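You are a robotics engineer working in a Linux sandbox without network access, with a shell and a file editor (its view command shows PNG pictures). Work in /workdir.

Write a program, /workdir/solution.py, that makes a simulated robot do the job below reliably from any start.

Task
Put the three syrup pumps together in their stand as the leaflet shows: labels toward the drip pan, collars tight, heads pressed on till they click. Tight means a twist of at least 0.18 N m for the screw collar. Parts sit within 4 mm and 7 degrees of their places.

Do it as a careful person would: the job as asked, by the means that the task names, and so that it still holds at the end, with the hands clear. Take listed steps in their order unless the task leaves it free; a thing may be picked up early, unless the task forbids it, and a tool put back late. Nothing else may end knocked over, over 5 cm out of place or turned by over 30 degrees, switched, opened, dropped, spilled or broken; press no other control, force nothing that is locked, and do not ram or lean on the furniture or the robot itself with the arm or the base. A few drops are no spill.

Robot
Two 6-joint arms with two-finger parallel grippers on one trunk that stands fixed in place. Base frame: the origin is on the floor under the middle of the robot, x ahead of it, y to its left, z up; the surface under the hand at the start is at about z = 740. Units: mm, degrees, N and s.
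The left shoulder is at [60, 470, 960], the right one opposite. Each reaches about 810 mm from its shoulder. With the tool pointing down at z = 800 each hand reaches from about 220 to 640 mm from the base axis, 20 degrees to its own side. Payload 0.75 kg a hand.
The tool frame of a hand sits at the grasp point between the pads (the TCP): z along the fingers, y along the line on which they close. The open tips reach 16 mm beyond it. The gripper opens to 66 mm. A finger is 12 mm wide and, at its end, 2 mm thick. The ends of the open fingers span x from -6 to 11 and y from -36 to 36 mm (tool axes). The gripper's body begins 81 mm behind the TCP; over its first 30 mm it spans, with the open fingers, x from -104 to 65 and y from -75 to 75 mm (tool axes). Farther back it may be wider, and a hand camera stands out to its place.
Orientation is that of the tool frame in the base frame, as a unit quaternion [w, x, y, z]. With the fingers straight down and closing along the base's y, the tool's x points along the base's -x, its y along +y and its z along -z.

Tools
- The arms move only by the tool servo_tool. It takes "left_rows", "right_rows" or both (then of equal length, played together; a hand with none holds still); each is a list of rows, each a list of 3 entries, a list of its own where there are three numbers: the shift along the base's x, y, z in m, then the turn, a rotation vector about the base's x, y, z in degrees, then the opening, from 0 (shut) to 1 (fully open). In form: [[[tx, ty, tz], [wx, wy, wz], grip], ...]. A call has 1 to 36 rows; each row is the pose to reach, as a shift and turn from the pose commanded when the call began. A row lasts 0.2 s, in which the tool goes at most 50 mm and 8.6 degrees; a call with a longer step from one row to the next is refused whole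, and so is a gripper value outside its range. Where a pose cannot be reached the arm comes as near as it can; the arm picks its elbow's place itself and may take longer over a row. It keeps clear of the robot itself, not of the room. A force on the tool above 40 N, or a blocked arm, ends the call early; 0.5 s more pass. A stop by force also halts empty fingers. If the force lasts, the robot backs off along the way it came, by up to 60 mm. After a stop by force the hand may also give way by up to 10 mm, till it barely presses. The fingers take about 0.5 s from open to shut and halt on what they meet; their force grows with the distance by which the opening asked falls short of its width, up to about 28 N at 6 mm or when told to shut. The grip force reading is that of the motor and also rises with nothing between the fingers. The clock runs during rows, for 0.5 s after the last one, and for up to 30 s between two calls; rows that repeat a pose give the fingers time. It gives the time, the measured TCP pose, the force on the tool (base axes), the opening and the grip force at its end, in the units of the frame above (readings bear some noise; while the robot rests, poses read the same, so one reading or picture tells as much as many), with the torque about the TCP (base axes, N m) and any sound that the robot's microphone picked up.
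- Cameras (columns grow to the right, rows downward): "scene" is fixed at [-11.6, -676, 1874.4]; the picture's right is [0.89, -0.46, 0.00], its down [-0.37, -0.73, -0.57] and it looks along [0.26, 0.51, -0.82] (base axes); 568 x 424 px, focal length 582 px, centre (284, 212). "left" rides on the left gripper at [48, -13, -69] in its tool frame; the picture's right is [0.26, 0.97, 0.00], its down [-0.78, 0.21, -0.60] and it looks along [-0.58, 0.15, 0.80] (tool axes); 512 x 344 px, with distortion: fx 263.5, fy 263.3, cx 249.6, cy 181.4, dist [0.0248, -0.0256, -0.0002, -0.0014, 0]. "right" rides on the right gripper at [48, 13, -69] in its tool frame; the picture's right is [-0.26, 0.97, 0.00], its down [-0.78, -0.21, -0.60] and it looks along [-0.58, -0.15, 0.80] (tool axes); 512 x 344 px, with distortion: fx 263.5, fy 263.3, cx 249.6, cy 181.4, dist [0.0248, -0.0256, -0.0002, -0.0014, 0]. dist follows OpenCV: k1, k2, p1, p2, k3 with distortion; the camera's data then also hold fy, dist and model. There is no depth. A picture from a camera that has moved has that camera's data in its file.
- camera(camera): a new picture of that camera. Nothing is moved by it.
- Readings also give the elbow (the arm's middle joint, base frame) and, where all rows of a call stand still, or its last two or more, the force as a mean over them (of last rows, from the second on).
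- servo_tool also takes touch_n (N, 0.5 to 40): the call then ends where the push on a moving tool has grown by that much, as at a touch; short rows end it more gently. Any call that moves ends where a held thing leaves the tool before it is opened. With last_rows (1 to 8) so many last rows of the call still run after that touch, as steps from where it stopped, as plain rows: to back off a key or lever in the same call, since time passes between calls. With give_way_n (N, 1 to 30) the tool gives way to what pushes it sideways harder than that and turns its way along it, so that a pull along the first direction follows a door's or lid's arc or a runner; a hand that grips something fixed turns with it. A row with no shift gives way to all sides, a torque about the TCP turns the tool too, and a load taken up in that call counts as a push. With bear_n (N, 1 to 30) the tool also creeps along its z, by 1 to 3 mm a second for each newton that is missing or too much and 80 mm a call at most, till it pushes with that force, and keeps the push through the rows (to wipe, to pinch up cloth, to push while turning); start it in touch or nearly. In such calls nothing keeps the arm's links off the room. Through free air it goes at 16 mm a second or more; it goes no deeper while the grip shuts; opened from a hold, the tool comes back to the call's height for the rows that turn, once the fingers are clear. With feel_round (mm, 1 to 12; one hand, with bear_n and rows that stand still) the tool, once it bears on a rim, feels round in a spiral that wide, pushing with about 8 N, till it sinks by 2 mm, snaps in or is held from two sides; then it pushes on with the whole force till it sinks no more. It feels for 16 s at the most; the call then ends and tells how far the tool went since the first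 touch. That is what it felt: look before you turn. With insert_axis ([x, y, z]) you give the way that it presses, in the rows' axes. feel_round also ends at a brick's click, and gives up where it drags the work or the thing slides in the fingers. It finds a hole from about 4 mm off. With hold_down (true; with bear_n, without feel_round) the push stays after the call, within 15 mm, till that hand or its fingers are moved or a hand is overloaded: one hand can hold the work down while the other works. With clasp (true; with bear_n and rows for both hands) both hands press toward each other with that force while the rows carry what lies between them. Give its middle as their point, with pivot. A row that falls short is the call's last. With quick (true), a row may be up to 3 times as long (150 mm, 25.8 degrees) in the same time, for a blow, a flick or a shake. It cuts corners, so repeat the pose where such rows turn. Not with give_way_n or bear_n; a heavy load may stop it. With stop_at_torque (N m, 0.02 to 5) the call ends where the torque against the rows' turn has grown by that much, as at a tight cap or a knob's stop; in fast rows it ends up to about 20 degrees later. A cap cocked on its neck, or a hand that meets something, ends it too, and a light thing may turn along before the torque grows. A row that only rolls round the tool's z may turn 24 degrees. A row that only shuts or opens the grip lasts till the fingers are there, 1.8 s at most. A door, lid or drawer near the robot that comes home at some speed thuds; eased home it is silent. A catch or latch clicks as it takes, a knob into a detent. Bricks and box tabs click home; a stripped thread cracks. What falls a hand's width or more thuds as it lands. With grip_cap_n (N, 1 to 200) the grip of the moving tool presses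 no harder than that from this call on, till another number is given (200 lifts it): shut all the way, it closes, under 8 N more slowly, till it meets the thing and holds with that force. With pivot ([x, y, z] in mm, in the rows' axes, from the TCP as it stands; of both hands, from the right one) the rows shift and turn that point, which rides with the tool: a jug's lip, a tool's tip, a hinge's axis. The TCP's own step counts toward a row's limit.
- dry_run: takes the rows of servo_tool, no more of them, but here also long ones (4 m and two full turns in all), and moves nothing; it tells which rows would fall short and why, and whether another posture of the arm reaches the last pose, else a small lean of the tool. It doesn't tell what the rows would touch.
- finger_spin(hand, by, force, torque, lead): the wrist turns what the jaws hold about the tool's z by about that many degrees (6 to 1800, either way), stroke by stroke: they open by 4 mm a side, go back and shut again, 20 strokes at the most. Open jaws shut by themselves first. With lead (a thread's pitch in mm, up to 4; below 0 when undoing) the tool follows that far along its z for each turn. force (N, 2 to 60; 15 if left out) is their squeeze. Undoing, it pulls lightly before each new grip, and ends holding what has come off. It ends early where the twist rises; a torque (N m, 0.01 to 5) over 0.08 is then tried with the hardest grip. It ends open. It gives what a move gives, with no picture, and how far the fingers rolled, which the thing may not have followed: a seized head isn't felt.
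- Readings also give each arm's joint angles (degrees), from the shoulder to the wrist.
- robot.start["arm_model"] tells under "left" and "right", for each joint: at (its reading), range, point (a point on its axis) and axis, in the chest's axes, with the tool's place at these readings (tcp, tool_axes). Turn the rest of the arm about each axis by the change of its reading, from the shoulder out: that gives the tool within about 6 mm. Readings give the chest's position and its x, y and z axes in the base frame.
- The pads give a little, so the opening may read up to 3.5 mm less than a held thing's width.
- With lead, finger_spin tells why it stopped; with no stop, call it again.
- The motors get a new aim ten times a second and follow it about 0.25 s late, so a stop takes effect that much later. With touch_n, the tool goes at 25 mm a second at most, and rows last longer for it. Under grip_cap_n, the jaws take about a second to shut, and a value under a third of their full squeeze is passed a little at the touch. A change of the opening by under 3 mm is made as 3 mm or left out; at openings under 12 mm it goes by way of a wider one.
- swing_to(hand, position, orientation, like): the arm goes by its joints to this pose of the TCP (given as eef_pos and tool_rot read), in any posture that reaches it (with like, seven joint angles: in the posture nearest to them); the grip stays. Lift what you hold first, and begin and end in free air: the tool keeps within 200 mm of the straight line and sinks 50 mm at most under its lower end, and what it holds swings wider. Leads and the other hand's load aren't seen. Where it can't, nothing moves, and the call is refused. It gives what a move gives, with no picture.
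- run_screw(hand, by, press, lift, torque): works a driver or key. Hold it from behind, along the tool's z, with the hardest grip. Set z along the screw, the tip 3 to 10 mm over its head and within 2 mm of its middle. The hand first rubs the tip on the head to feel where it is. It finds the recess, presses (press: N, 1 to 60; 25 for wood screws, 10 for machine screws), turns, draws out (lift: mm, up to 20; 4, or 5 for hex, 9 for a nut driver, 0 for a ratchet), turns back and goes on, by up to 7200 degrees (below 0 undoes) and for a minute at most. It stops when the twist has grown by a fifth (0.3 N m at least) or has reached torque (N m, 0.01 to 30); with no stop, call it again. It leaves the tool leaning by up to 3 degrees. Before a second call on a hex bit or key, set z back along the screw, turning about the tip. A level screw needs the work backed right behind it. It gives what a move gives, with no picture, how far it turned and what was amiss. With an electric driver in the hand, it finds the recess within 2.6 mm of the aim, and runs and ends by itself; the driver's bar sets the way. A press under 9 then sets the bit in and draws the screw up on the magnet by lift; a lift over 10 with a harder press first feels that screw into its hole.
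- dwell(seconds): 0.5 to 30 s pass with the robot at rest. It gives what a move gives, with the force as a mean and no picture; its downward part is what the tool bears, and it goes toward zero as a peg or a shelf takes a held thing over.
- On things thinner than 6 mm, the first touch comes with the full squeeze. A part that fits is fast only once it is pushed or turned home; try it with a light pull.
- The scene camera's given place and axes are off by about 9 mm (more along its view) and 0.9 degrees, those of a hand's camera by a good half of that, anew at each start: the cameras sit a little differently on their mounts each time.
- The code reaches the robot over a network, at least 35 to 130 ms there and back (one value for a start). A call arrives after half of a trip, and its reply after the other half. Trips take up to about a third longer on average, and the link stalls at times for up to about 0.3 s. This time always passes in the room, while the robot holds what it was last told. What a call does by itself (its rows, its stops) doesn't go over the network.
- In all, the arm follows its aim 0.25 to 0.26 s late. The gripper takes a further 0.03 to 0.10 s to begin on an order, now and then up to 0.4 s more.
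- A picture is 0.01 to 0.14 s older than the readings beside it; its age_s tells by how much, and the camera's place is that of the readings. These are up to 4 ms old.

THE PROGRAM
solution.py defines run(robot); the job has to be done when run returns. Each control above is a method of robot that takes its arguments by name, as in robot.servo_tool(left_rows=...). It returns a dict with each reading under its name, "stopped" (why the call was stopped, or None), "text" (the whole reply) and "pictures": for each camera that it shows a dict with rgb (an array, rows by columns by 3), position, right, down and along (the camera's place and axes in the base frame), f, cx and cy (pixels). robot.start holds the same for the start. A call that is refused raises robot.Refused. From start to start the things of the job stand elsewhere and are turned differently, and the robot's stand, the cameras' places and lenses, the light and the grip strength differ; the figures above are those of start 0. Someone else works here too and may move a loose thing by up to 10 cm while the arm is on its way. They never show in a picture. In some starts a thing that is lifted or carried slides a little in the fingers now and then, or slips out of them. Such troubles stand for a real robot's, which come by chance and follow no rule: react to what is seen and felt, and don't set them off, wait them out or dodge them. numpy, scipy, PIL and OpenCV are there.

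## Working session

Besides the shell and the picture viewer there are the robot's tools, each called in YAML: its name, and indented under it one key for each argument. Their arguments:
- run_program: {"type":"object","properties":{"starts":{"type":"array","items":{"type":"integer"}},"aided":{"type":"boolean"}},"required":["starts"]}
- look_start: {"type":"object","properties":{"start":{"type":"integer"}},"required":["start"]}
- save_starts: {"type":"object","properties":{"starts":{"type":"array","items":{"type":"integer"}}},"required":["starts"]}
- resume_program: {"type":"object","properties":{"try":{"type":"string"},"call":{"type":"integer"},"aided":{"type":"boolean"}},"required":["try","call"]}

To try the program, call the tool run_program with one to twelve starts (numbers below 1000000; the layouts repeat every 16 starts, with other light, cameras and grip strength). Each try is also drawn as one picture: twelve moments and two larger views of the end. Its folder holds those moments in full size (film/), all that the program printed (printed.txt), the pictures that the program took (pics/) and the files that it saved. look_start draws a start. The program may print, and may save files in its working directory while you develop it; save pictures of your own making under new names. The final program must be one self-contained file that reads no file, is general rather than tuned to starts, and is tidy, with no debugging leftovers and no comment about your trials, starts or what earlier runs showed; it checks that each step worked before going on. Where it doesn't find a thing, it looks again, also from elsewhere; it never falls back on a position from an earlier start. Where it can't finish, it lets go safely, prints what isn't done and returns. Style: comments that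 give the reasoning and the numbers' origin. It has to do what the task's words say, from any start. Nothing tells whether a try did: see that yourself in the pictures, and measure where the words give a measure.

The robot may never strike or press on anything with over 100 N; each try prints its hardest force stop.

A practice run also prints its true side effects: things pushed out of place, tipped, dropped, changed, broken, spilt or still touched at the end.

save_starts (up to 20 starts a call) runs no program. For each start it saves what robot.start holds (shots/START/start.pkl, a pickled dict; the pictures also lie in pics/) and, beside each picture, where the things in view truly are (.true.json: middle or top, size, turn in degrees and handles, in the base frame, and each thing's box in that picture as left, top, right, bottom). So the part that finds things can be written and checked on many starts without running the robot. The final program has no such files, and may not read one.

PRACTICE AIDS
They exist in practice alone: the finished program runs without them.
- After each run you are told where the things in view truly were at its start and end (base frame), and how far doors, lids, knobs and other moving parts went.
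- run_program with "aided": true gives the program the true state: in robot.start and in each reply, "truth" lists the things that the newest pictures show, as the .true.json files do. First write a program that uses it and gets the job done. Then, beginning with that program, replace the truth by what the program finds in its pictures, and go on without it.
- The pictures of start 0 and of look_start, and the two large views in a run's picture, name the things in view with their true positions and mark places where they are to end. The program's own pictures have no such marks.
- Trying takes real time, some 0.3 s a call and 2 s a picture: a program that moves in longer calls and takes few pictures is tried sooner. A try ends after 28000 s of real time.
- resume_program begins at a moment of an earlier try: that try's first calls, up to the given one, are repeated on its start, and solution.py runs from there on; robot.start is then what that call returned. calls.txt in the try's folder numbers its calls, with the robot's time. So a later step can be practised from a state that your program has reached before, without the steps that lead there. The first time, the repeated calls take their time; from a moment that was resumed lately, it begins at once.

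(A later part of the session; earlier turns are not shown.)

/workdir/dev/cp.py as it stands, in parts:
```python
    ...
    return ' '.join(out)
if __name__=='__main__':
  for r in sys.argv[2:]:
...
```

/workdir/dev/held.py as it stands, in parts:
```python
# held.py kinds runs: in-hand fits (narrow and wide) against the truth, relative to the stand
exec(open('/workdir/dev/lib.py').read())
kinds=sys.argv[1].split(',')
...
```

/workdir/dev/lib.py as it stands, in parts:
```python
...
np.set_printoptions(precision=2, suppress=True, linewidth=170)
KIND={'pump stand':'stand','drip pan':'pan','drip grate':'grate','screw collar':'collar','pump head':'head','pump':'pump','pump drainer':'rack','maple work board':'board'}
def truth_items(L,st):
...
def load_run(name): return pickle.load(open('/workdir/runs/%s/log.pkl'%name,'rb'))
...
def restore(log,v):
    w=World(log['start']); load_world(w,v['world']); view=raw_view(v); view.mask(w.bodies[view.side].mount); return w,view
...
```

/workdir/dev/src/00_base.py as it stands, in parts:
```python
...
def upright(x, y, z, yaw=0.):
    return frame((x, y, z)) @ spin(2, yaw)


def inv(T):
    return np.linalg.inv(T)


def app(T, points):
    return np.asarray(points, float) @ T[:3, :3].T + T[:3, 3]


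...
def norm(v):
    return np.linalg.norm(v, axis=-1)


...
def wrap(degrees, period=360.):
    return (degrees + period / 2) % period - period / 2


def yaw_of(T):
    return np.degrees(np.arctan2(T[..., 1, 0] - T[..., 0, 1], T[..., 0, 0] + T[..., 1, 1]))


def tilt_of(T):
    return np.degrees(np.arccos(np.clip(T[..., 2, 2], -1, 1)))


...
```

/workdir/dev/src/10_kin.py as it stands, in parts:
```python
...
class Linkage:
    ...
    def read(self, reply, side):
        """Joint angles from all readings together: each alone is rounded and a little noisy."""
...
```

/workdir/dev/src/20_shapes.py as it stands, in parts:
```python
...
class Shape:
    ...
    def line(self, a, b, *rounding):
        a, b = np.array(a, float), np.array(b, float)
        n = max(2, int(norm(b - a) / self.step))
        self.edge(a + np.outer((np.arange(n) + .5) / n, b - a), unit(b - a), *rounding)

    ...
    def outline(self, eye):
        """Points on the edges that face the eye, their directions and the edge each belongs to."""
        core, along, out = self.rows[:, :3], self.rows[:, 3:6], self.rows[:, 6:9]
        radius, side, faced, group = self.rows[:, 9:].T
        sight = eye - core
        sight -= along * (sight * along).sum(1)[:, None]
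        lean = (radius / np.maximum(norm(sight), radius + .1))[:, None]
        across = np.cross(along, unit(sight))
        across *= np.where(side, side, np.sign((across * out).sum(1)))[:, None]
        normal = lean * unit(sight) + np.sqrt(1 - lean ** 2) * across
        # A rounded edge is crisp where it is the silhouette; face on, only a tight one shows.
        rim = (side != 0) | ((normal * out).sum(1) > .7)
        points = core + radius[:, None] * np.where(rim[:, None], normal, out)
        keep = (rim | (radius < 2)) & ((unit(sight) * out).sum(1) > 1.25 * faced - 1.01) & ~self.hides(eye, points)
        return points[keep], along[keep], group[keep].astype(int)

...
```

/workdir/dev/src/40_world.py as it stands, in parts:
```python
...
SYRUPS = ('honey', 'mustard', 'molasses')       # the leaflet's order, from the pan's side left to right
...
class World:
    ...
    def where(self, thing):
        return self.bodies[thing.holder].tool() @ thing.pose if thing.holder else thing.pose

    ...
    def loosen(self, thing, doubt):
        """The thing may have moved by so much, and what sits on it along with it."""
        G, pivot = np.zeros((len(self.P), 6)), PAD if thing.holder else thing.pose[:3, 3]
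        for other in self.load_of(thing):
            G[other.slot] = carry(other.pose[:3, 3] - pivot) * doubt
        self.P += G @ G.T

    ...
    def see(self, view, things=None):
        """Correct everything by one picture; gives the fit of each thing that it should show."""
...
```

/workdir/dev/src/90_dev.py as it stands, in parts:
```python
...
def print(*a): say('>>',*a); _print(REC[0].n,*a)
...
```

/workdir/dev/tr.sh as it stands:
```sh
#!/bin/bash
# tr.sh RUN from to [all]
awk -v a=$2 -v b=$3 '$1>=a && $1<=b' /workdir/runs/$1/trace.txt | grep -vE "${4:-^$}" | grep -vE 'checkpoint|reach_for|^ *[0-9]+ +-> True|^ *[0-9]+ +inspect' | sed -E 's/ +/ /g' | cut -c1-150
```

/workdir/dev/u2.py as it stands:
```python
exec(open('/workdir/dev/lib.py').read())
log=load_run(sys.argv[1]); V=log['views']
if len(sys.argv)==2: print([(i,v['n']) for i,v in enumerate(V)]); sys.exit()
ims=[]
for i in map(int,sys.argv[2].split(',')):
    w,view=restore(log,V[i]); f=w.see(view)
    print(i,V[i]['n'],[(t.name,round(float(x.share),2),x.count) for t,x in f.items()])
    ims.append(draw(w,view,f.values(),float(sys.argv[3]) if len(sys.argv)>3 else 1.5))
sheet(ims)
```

View /workdir/dev/v.png

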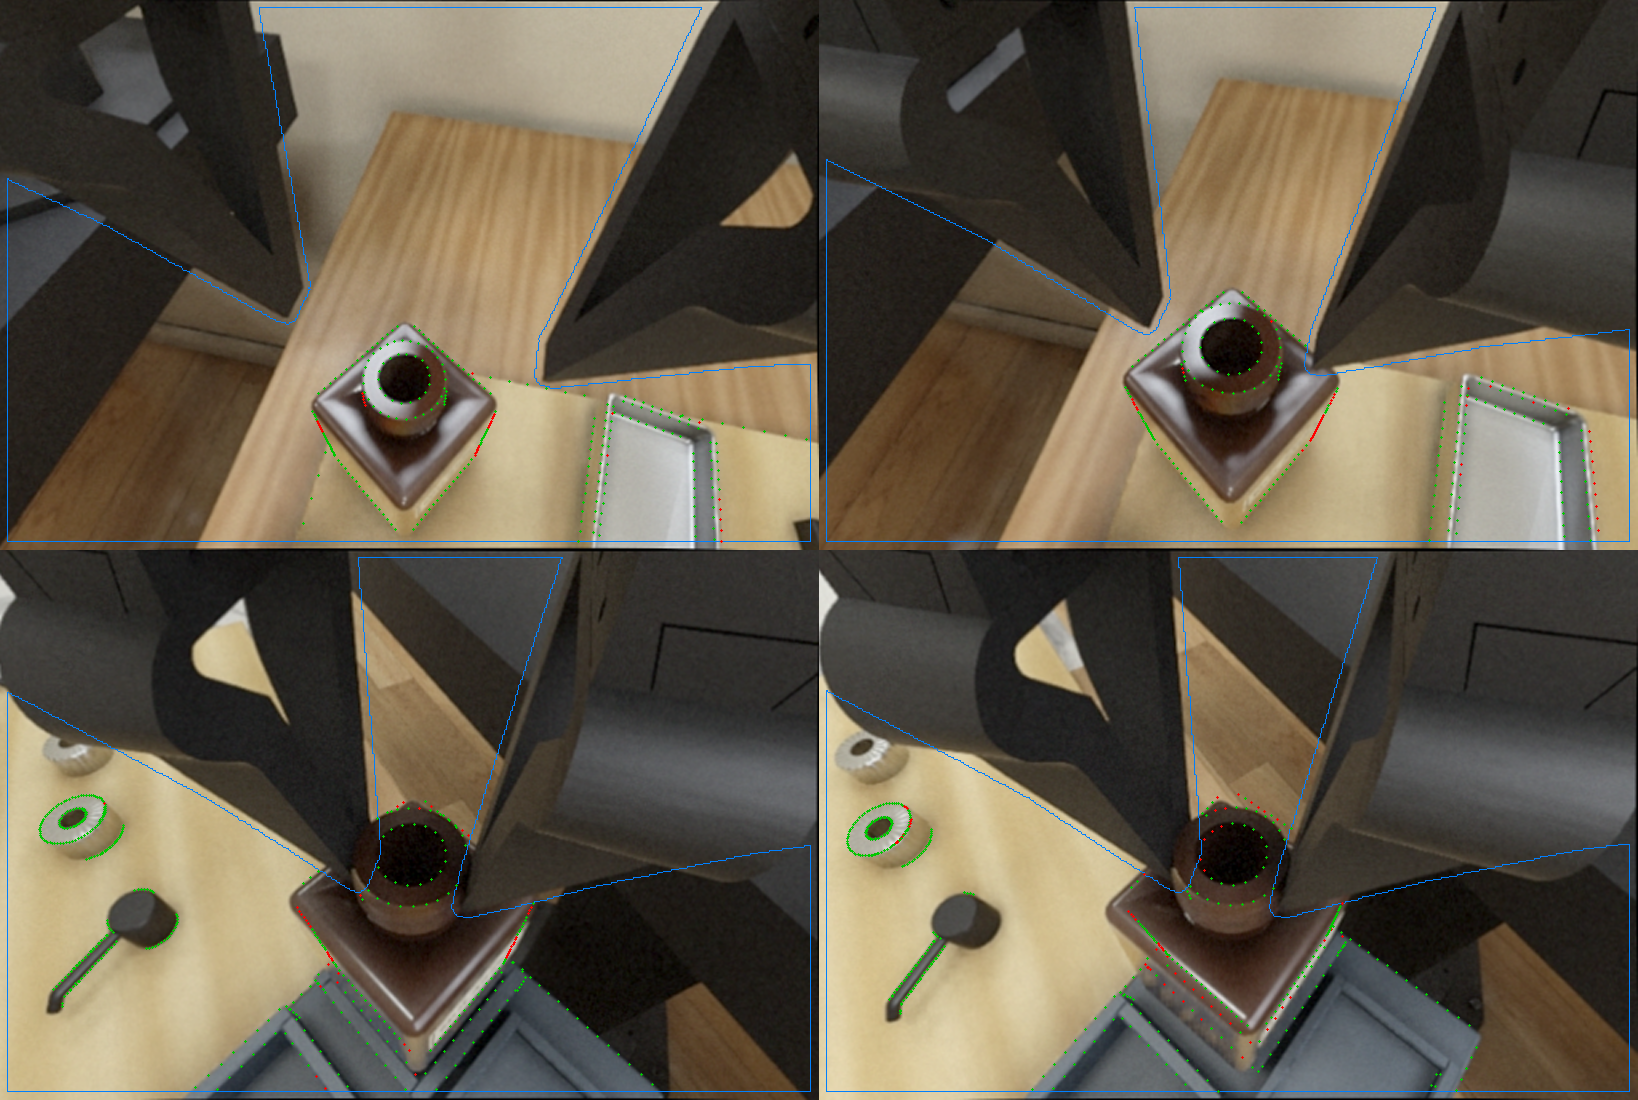

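```bash
cd /workdir/dev; cat > held2.py <<'E'
# sequential replay of held bottles: start from the pick-time pose, follow the views, compare with truth
exec(open('/workdir/dev/lib.py').read())
def cases(runs,kinds):
  out=[]
  for r in runs:
    log=load_run(r); V=log['views']; cur=None
    for i,v in enumerate(V):
        h=[k for k,t in enumerate(v['world']['things']) if t['holder']==v['side'] and (t['name'] in kinds or ('bottle' in kinds and t['name'] in SYRUPS))]
        if h and cur and cur[1]==h[0] and cur[3][-1][0]==i-1: cur[3].append((i,v))
        elif h and not V[i-1]['world']['things'][h[0]]['holder']: cur=[r,h[0],log['start'],[(i,v)]]; out.append(cur)
        else: cur=None
  return out
def replay(C,verbose=False,nmax=5):
  E=[]
  for r,k,start,vs in C:
    pose=None; line=[]
    for i,v in vs[:nmax]:
        for t in v['world']['things']: t.setdefault('firm',False)
        w,view=restore(dict(start=start),v); t=w.things[k]
        if pose is not None:
            t.pose=pose; w.P[t.slot]=0; w.P[:,t.slot]=0; w.P[t.slot,t.slot]=Pt; w.loosen(t,.1*t.leeway)
        f=w.see(view); pose=t.pose; Pt=w.P[t.slot,t.slot].copy()
        st=next((x for x in v['truth'] if x['name']=='pump stand'),None)
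        x=min((x for x in v['truth'] if KIND.get(x['name'])==t.kind or t.name in x['name']),key=lambda x:norm(x['centre']-w.where(t)[:3,3]),default=None)
        g=f[t].grade if t in f else 0
        if not st or not x or w.things[0] not in f or norm(w.where(t)[:2,3]-w.things[0].pose[:2,3])>130: line.append('g%.2f'%g); continue
        S=upright(*st['centre'][:2],750,st['yaw']); T=inv(w.things[0].pose)@w.where(t); d=app(T,t.shape.middle if t.kind!='head' else (0,-20,11))-app(inv(S),x['centre'])
        y=wrap(yaw_of(T)-x['yaw']+st['yaw'],90)*(not t.shape.round)
        line.append('g%.2f[%.1f %.1f %.1f]y%+.0f t%.0f/%d'%(g,*d,y,tilt_of(T),x['tilt'])); E.append([g,norm(d[:2]),abs(y),abs(tilt_of(T)-x['tilt'])])
    if verbose: print(r[-1],vs[0][0],t.name[:4],' '.join(line))
  E=np.array(E); print(len(E),'mean',E.mean(0),'median',np.median(E,0))
if __name__=='__main__':
    C=cases(sys.argv[2:],sys.argv[1].split(',')); replay(C,True)
E
R="028_start0 028_start1 028_start6 028_start7"; python held2.py bottle $R; sed -i 's/rim = (side != 0) | ((normal \* out).sum(1) > .7)/rim = (side != 0) | ((normal * out).sum(1) > np.where(radius < 2, .7, .35))/' src/20_shapes.py;  python held2.py bottle $R
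```

```text
0 26 hone g1.03 g1.13[-0.7 0.1 1.8]y-1 t2/3 g1.14[0.1 -0.6 0.9]y-1 t1/1
0 33 must g0.86 g1.14[0.5 -0.5 1.3]y+0 t3/4 g1.15[-0.3 -0.1 1.4]y-0 t1/1
0 41 mola g0.87 g0.93[-2.8 2.8 -1.3]y+3 t1/3 g0.86[-2.7 2.6 -0.9]y+2 t1/4 g0.87[-2.7 3.6 -1.0]y-2 t2/6 g0.75[-4.4 5.2 -3.0]y-8 t1/8
0 71 mola g1.03 g1.12[-0.8 0.9 0.4]y-0 t1/2 g1.01[-0.1 0.9 -0.4]y+0 t0/0
1 28 mola g0.73 g0.93[3.1 4.0 -4.0]y+1 t8/2 g0.94[2.7 5.2 -4.2]y+1 t9/1 g0.74[3.6 5.2 -4.2]y-3 t9/3 g0.70[3.6 5.3 -4.2]y-3 t8/4
1 50 mola g1.06 g1.10[0.1 -0.8 0.9]y-0 t2/2 g1.04[0.5 -0.6 0.1]y-0 t0/0
1 57 must g1.09 g1.14[-0.0 -0.3 0.3]y+1 t2/2 g1.14[-0.4 -0.2 1.1]y+0 t0/1
1 64 hone g1.01 g1.01[0.4 0.4 0.7]y-0 t1/1 g1.04[-0.3 0.8 0.3]y-0 t0/1
6 30 mola g1.09 g1.13[0.2 0.0 1.2]y+0 t3/3 g1.14[0.7 -0.2 0.5]y+1 t1/1
6 37 must g1.03 g1.11[0.6 0.2 0.6]y-1 t1/1 g1.11[0.4 0.2 0.5]y-1 t0/1
6 44 hone g0.92 g1.08[0.0 0.4 0.8]y-1 t1/0 g1.09[0.4 0.8 0.8]y-1 t0/1
7 47 hone g1.03 g0.99[-0.7 -0.1 0.9]y+2 t2/1 g1.06[-0.3 -0.8 1.2]y+2 t1/1
7 55 must g0.97 g1.15[-0.6 0.2 1.1]y-0 t2/2 g1.16[-0.7 -0.0 0.7]y+1 t1/1 g1.16[-0.3 -0.2 1.2]y-0 t3/3
7 64 mola g1.09 g1.12[0.4 0.3 -0.2]y-1 t1/1 g1.11[0.3 0.4 0.2]y-1 t0/0
33 mean [1.04 1.76 1.17 1.5 ] median [1.1  0.73 0.78 0.5 ]
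0 26 hone g1.02 g1.10[-0.6 -0.2 1.9]y+0 t2/3 g1.11[0.1 -0.8 1.0]y-0 t1/1
0 33 must g0.90 g1.12[0.5 -0.4 1.2]y-0 t3/4 g1.14[-0.2 -0.0 1.2]y-0 t1/1
0 41 mola g0.86 g0.88[-3.1 2.7 -1.2]y+1 t1/3 g0.87[-2.8 2.5 -0.8]y+0 t1/4 g0.90[-2.2 0.5 0.4]y+0 t5/6 g0.78[-4.0 2.2 -1.9]y-7 t4/8
0 71 mola g1.05 g1.11[-0.7 0.9 0.3]y-0 t1/2 g1.05[-0.1 1.0 -0.5]y+0 t0/0
1 28 mola g0.97 g0.92[0.3 -0.7 0.3]y+1 t4/2 g0.96[0.0 0.3 -0.3]y+0 t2/1 g0.66[0.8 0.2 0.2]y-5 t4/3 g0.65[1.0 0.3 0.0]y-5 t4/4
1 50 mola g1.07 g1.05[0.1 -0.7 0.8]y-1 t2/2 g1.05[0.5 -0.5 -0.0]y-0 t0/0
1 57 must g1.09 g1.12[-0.1 -0.3 0.3]y+0 t2/2 g1.12[-0.4 -0.2 1.0]y+1 t0/1
1 64 hone g1.03 g1.05[0.2 0.5 0.4]y-0 t1/1 g1.05[-0.5 0.8 0.0]y-0 t1/1
6 30 mola g1.09 g1.13[0.2 0.0 1.2]y+0 t3/3 g1.14[0.7 -0.2 0.5]y+1 t1/1
6 37 must g1.00 g1.07[0.7 0.3 0.3]y-1 t1/1 g1.01[0.6 0.3 0.2]y-1 t0/1
6 44 hone g0.96 g1.09[0.1 0.4 0.6]y-1 t1/0 g1.10[0.5 0.8 0.6]y-1 t0/1
7 47 hone g1.00 g1.04[-0.7 -0.3 0.6]y+0 t2/1 g1.07[-0.3 -1.1 0.8]y-0 t1/1
7 55 must g1.00 g1.06[-0.7 0.2 1.0]y+0 t2/2 g1.06[-0.8 -0.1 0.5]y+1 t1/1 g1.11[-0.4 -0.2 1.0]y-0 t3/3
7 64 mola g1.09 g1.11[0.4 0.2 -0.4]y-1 t1/1 g1.12[0.3 0.4 -0.0]y-1 t0/0
33 mean [1.03 1.04 0.93 0.68] median [1.06 0.75 0.42 0.46]
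```

```bash
cd /workdir/dev; python - <<'E'
exec(open('/workdir/dev/lib.py').read())
log=load_run('028_start0'); 
for i in range(105,128):
    print(i,[ (t['name'][5:],t['centre'],t['foot_top_z'],t['tilt']) for t in log['views'][i]['truth'] if t['name'] in('drip grate','drip pan')][-2:]) if i in (105,112,113,114,123) else 0
E
python u2.py 028_start7 86,87,117,118 1.6
```

```text
105 [('pan', [367.0, 124.0, 768.0], [758.0, 778.0], 0), ('grate', [561.0, 383.0, 764.0], [750.0, 778.0], 0)]
112 [('pan', [367.0, 124.0, 768.0], [758.0, 778.0], 0), ('grate', [365.0, 125.0, 797.0], [782.0, 813.0], 1)]
113 [('pan', [367.0, 125.0, 768.0], [758.0, 778.0], 0), ('grate', [366.0, 124.0, 776.0], [762.0, 790.0], 0)]
114 [('pan', [367.0, 125.0, 768.0], [758.0, 778.0], 0), ('grate', [366.0, 124.0, 776.0], [762.0, 790.0], 0)]
123 [('pan', [367.0, 124.0, 768.0], [758.0, 778.0], 0), ('grate', [366.0, 124.0, 796.0], [782.0, 811.0], 0)]
86 336 [('stand', 0.95, 152), ('honey', 0.91, 98), ('mustard', 0.86, 142), ('molasses', 0.82, 43), ('head', 1.0, 15), ('board', 0.9, 20)]
87 339 [('stand', 0.92, 277), ('rack', 0.91, 89), ('grate', 0.91, 218), ('pump', 0.85, 81), ('honey', 0.87, 113), ('mustard', 0.93, 131), ('molasses', 0.82, 123), ('head', 1.0, 21), ('head', 0.97, 60), ('collar', 0.86, 133), ('board', 0.94, 59)]
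117 542 [('stand', 0.94, 161), ('honey', 0.91, 99), ('mustard', 0.96, 126), ('molasses', 0.89, 40), ('board', 0.91, 19)]
118 545 [('stand', 0.94, 279), ('rack', 0.93, 89), ('grate', 0.93, 203), ('pump', 0.81, 21), ('pump', 0.81, 86), ('honey', 0.85, 111), ('mustard', 0.9, 131), ('molasses', 0.81, 122), ('head', 0.98, 62), ('collar', 0.88, 132), ('board', 0.94, 59)]
```

View /workdir/dev/v.png

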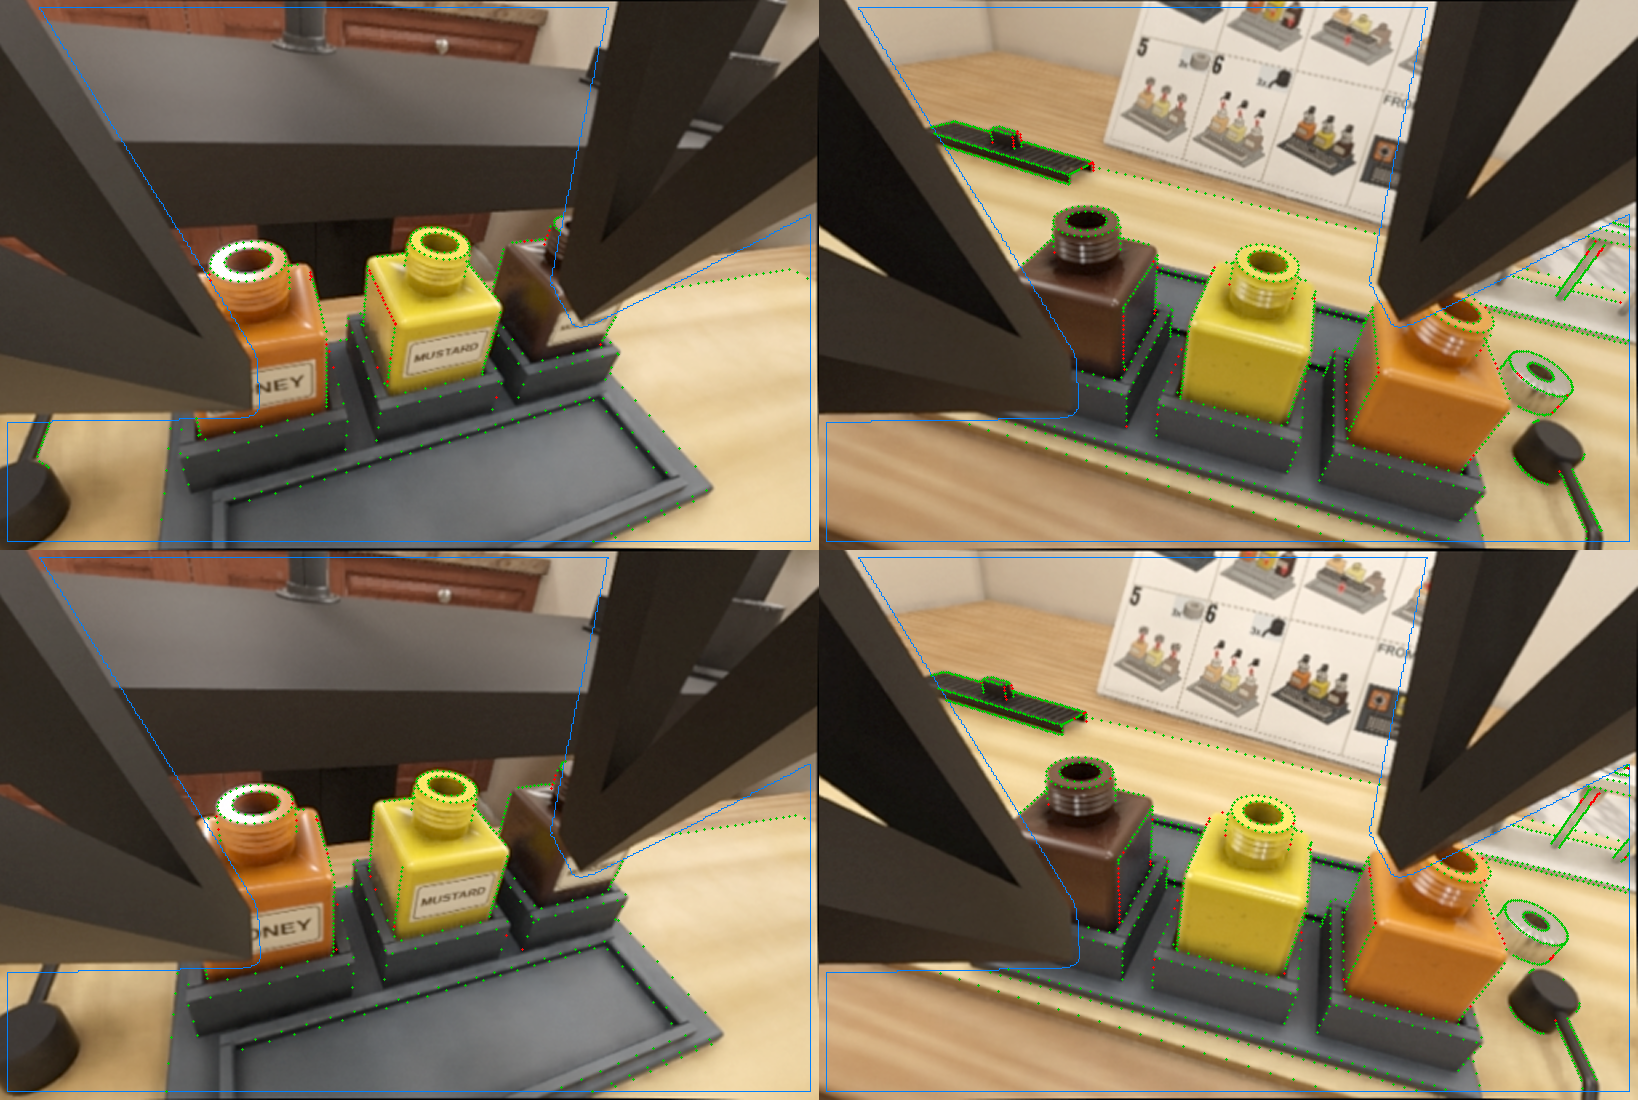

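```bash
cd /workdir; tail -3 runs/026_start6/printed.txt; sed -n '1,5p;50,58p;100,104p' runs/026_start6/calls.txt | cut -c1-140; tail -2 runs/026_start6/calls.txt | cut -c1-140; grep -E ' (fit|tighten|slide) ' runs/026_start6/trace.txt | awk '{print $1,$2,$3}' | while read n a b; do echo -n "$a$b@$n:$(sed -n "$((n))p" runs/026_start6/calls.txt | grep -oE '[0-9]+\.[0-9]+ ?s' | head -1) "; done; ls -la --time-style=full-iso runs/028_start*/log.pkl runs/028_start0/solution.py; tail -n1 runs/028_start*/printed.txt; for r in runs/028_start*; do tail -n1 $r/calls.txt | cut -c1-80; done
```

```text
908 trying again: the head is out of reach
911 gave up (no try worked); not done: heads
calls 912 pics 217 cpu 152
1 4.4 s servo_tool
2 6.8 s servo_tool
3 6.8 s camera
4 13.8 s servo_tool
5 13.9 s camera
50 162.6 s servo_tool
51 162.7 s camera
52 167.2 s servo_tool
53 173.3 s servo_tool
54 173.4 s camera
55 181.2 s servo_tool
56 186.0 s servo_tool
57 186.0 s camera
58 188.0 s servo_tool
100 309.3 s servo_tool
101 309.4 s camera
102 323.9 s servo_tool
103 329.7 s servo_tool
104 329.8 s camera
911 1960.4 s servo_tool
912 1967.6 s servo_tool
slide[-45.@101:309.4 s fit[molasses7]@128:379.8 s fit[mustard6]@169:480.1 s fit[honey5]@214:572.4 s fit[pan3]@243:625.4 s fit[grate4]@359:837.0 s fit[pump8@391:890.7 s fit[pump8@421:956.4 s fit[pump8]@468:1046.0 s fit[collar9@495:1096.8 s tightencollar12@520:1143.2 s fit[collar9@607:1320.9 s tightencollar9@632:1371.8 s fit[collar15]@711:1530.2 s tightencollar15@737:1579.0 s fit[head10@809:1731.4 s -rw-r--r-- 1 agent agent 122977143 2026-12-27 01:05:46.991697582 +0000 runs/028_start0/log.pkl
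-rw-r--r-- 1 agent agent    110652 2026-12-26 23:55:52.203318404 +0000 runs/028_start0/solution.py
-rw-r--r-- 1 agent agent  34490621 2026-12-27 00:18:38.271578271 +0000 runs/028_start1/log.pkl
-rw-r--r-- 1 agent agent  42537096 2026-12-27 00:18:32.199578015 +0000 runs/028_start6/log.pkl
-rw-r--r-- 1 agent agent  50754695 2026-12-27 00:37:13.623625315 +0000 runs/028_start7/log.pkl
==> runs/028_start0/printed.txt <==
calls 1209 pics 372 cpu 347

==> runs/028_start1/printed.txt <==
calls 428 pics 92 cpu 125

==> runs/028_start6/printed.txt <==
calls 488 pics 119 cpu 116

==> runs/028_start7/printed.txt <==
calls 731 pics 147 cpu 148
1209 3117.4 s servo_tool
428 917.8 s servo_tool
488 902.9 s servo_tool
731 1511.8 s servo_tool
```

```bash
cd /workdir/dev; rm -rf src_old; cp -r src src_old; for k in pump coll head grat pan; do echo -n "$k held: "; cat ../runs/02[678]_start*/trace.txt | grep -oE "$k[0-9]+\*:[0-9.]+" | cut -d: -f2 | sort -n | awk '{a[NR]=$1}END{print NR,a[1],a[int(NR*.1)+1],a[int(NR*.25)+1],a[int(NR*.5)+1],a[NR]}'; done; ./tr.sh 026_start6 391 620 'see' | awk '{printf "%s | ", $0} NR%3==0{print ""}' | sed -E 's/height [a-z]+[0-9]+ ->/h/g' | head -50
```

```text
pump held: 9 1.00 1.00 1.06 1.09 1.21
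coll held: 9 0.93 0.93 1.04 1.07 1.14
head held: 0     
grat held: 19 0.95 0.99 1.01 1.04 1.10
pan held: 100 0.48 0.97 1.05 1.10 1.17
 391 sits grate4 [1.88 2. 2.51 0.14] True  |  391 -> grate4 |  391 fit [pump8 pump11 pump14] honey5 [12] | 
 391 plan pump14 -> [6.62 right 510 6] |  391 take right pump14 510 |  399 settle <520 -141 853 y59 t143> -> True | 
 403 insert right honey5 <0 0 14 y180 t0> |  409 settle <368 121 948 y64 t142> -> True |  410 h 63.83 | 
 411 h 4.42 |  413 let_go right honey5 |  421 sits pump14 [1.4 0.83 0.65 0. ] True  | 
 421 -> pump14 |  421 fit [pump8 pump11] mustard6 [12] |  421 plan pump11 -> [3.50 right 462 7] | 
 421 take right pump11 462 |  429 settle <522 -190 854 y28 t159> -> True |  431 >> trying again: the fingers did not close on the pump | 
 431 withdraw |  442 plan pump11 -> [3.72 right 462 7] |  442 take right pump11 462 | 
 448 settle <523 -190 853 y29 t159> -> True |  452 insert right mustard6 <0 0 14 y-149 t0> |  457 settle <370 46 949 y61 t158> -> True | 
 458 h 64.24 |  459 h 5.16 |  461 let_go right mustard6 | 
 468 sits pump11 [0.64 0.3 1.06 0. ] True  |  468 -> pump11 |  468 fit [pump8] molasses7 [12] | 
 468 plan pump8 -> [2.21 right 461 7] |  468 take right pump8 461 |  475 settle <523 -239 854 y28 t169> -> True | 
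 479 insert right molasses7 <0 0 14 y-149 t0> |  484 settle <372 -30 947 y67 t168> -> True |  485 h 65.08 | 
 486 h 2.69 |  488 let_go right molasses7 |  495 sits pump8 [1.84 0.29 0.84 0. ] True  | 
 495 -> pump8 |  495 fit [collar9 collar12 collar15] honey5 [12] |  495 plan collar12 -> [6.26 right 418 8] | 
 495 take right collar12 418 |  502 settle <435 -155 769 y-13 t144> -> True |  506 insert right honey5 <0 0 83 y-120 t0> | 
 512 settle <367 121 870 y61 t144> -> True |  513 h -0.05 |  513 let_go right honey5 | 
 520 sits collar12 [0.12 0.78 1.15 0. ] True  |  520 -> collar12 |  520 tighten collar12 honey5 | 
 529 settle <368 124 856 y127 t179> -> True |  601 >> twist 0.08 [0.02 0.21 0.31] |  607 sits collar12 [0.33 0.01 0.74 0. ] True  | 
 607 fit [collar9 collar15] mustard6 [12] |  607 plan collar9 -> [2.62 right 485 6] |  607 take right collar9 485 | 
 614 settle <417 -236 769 y89 t160> -> True |  618 insert right mustard6 <0 0 83 y180 t0> | 
```

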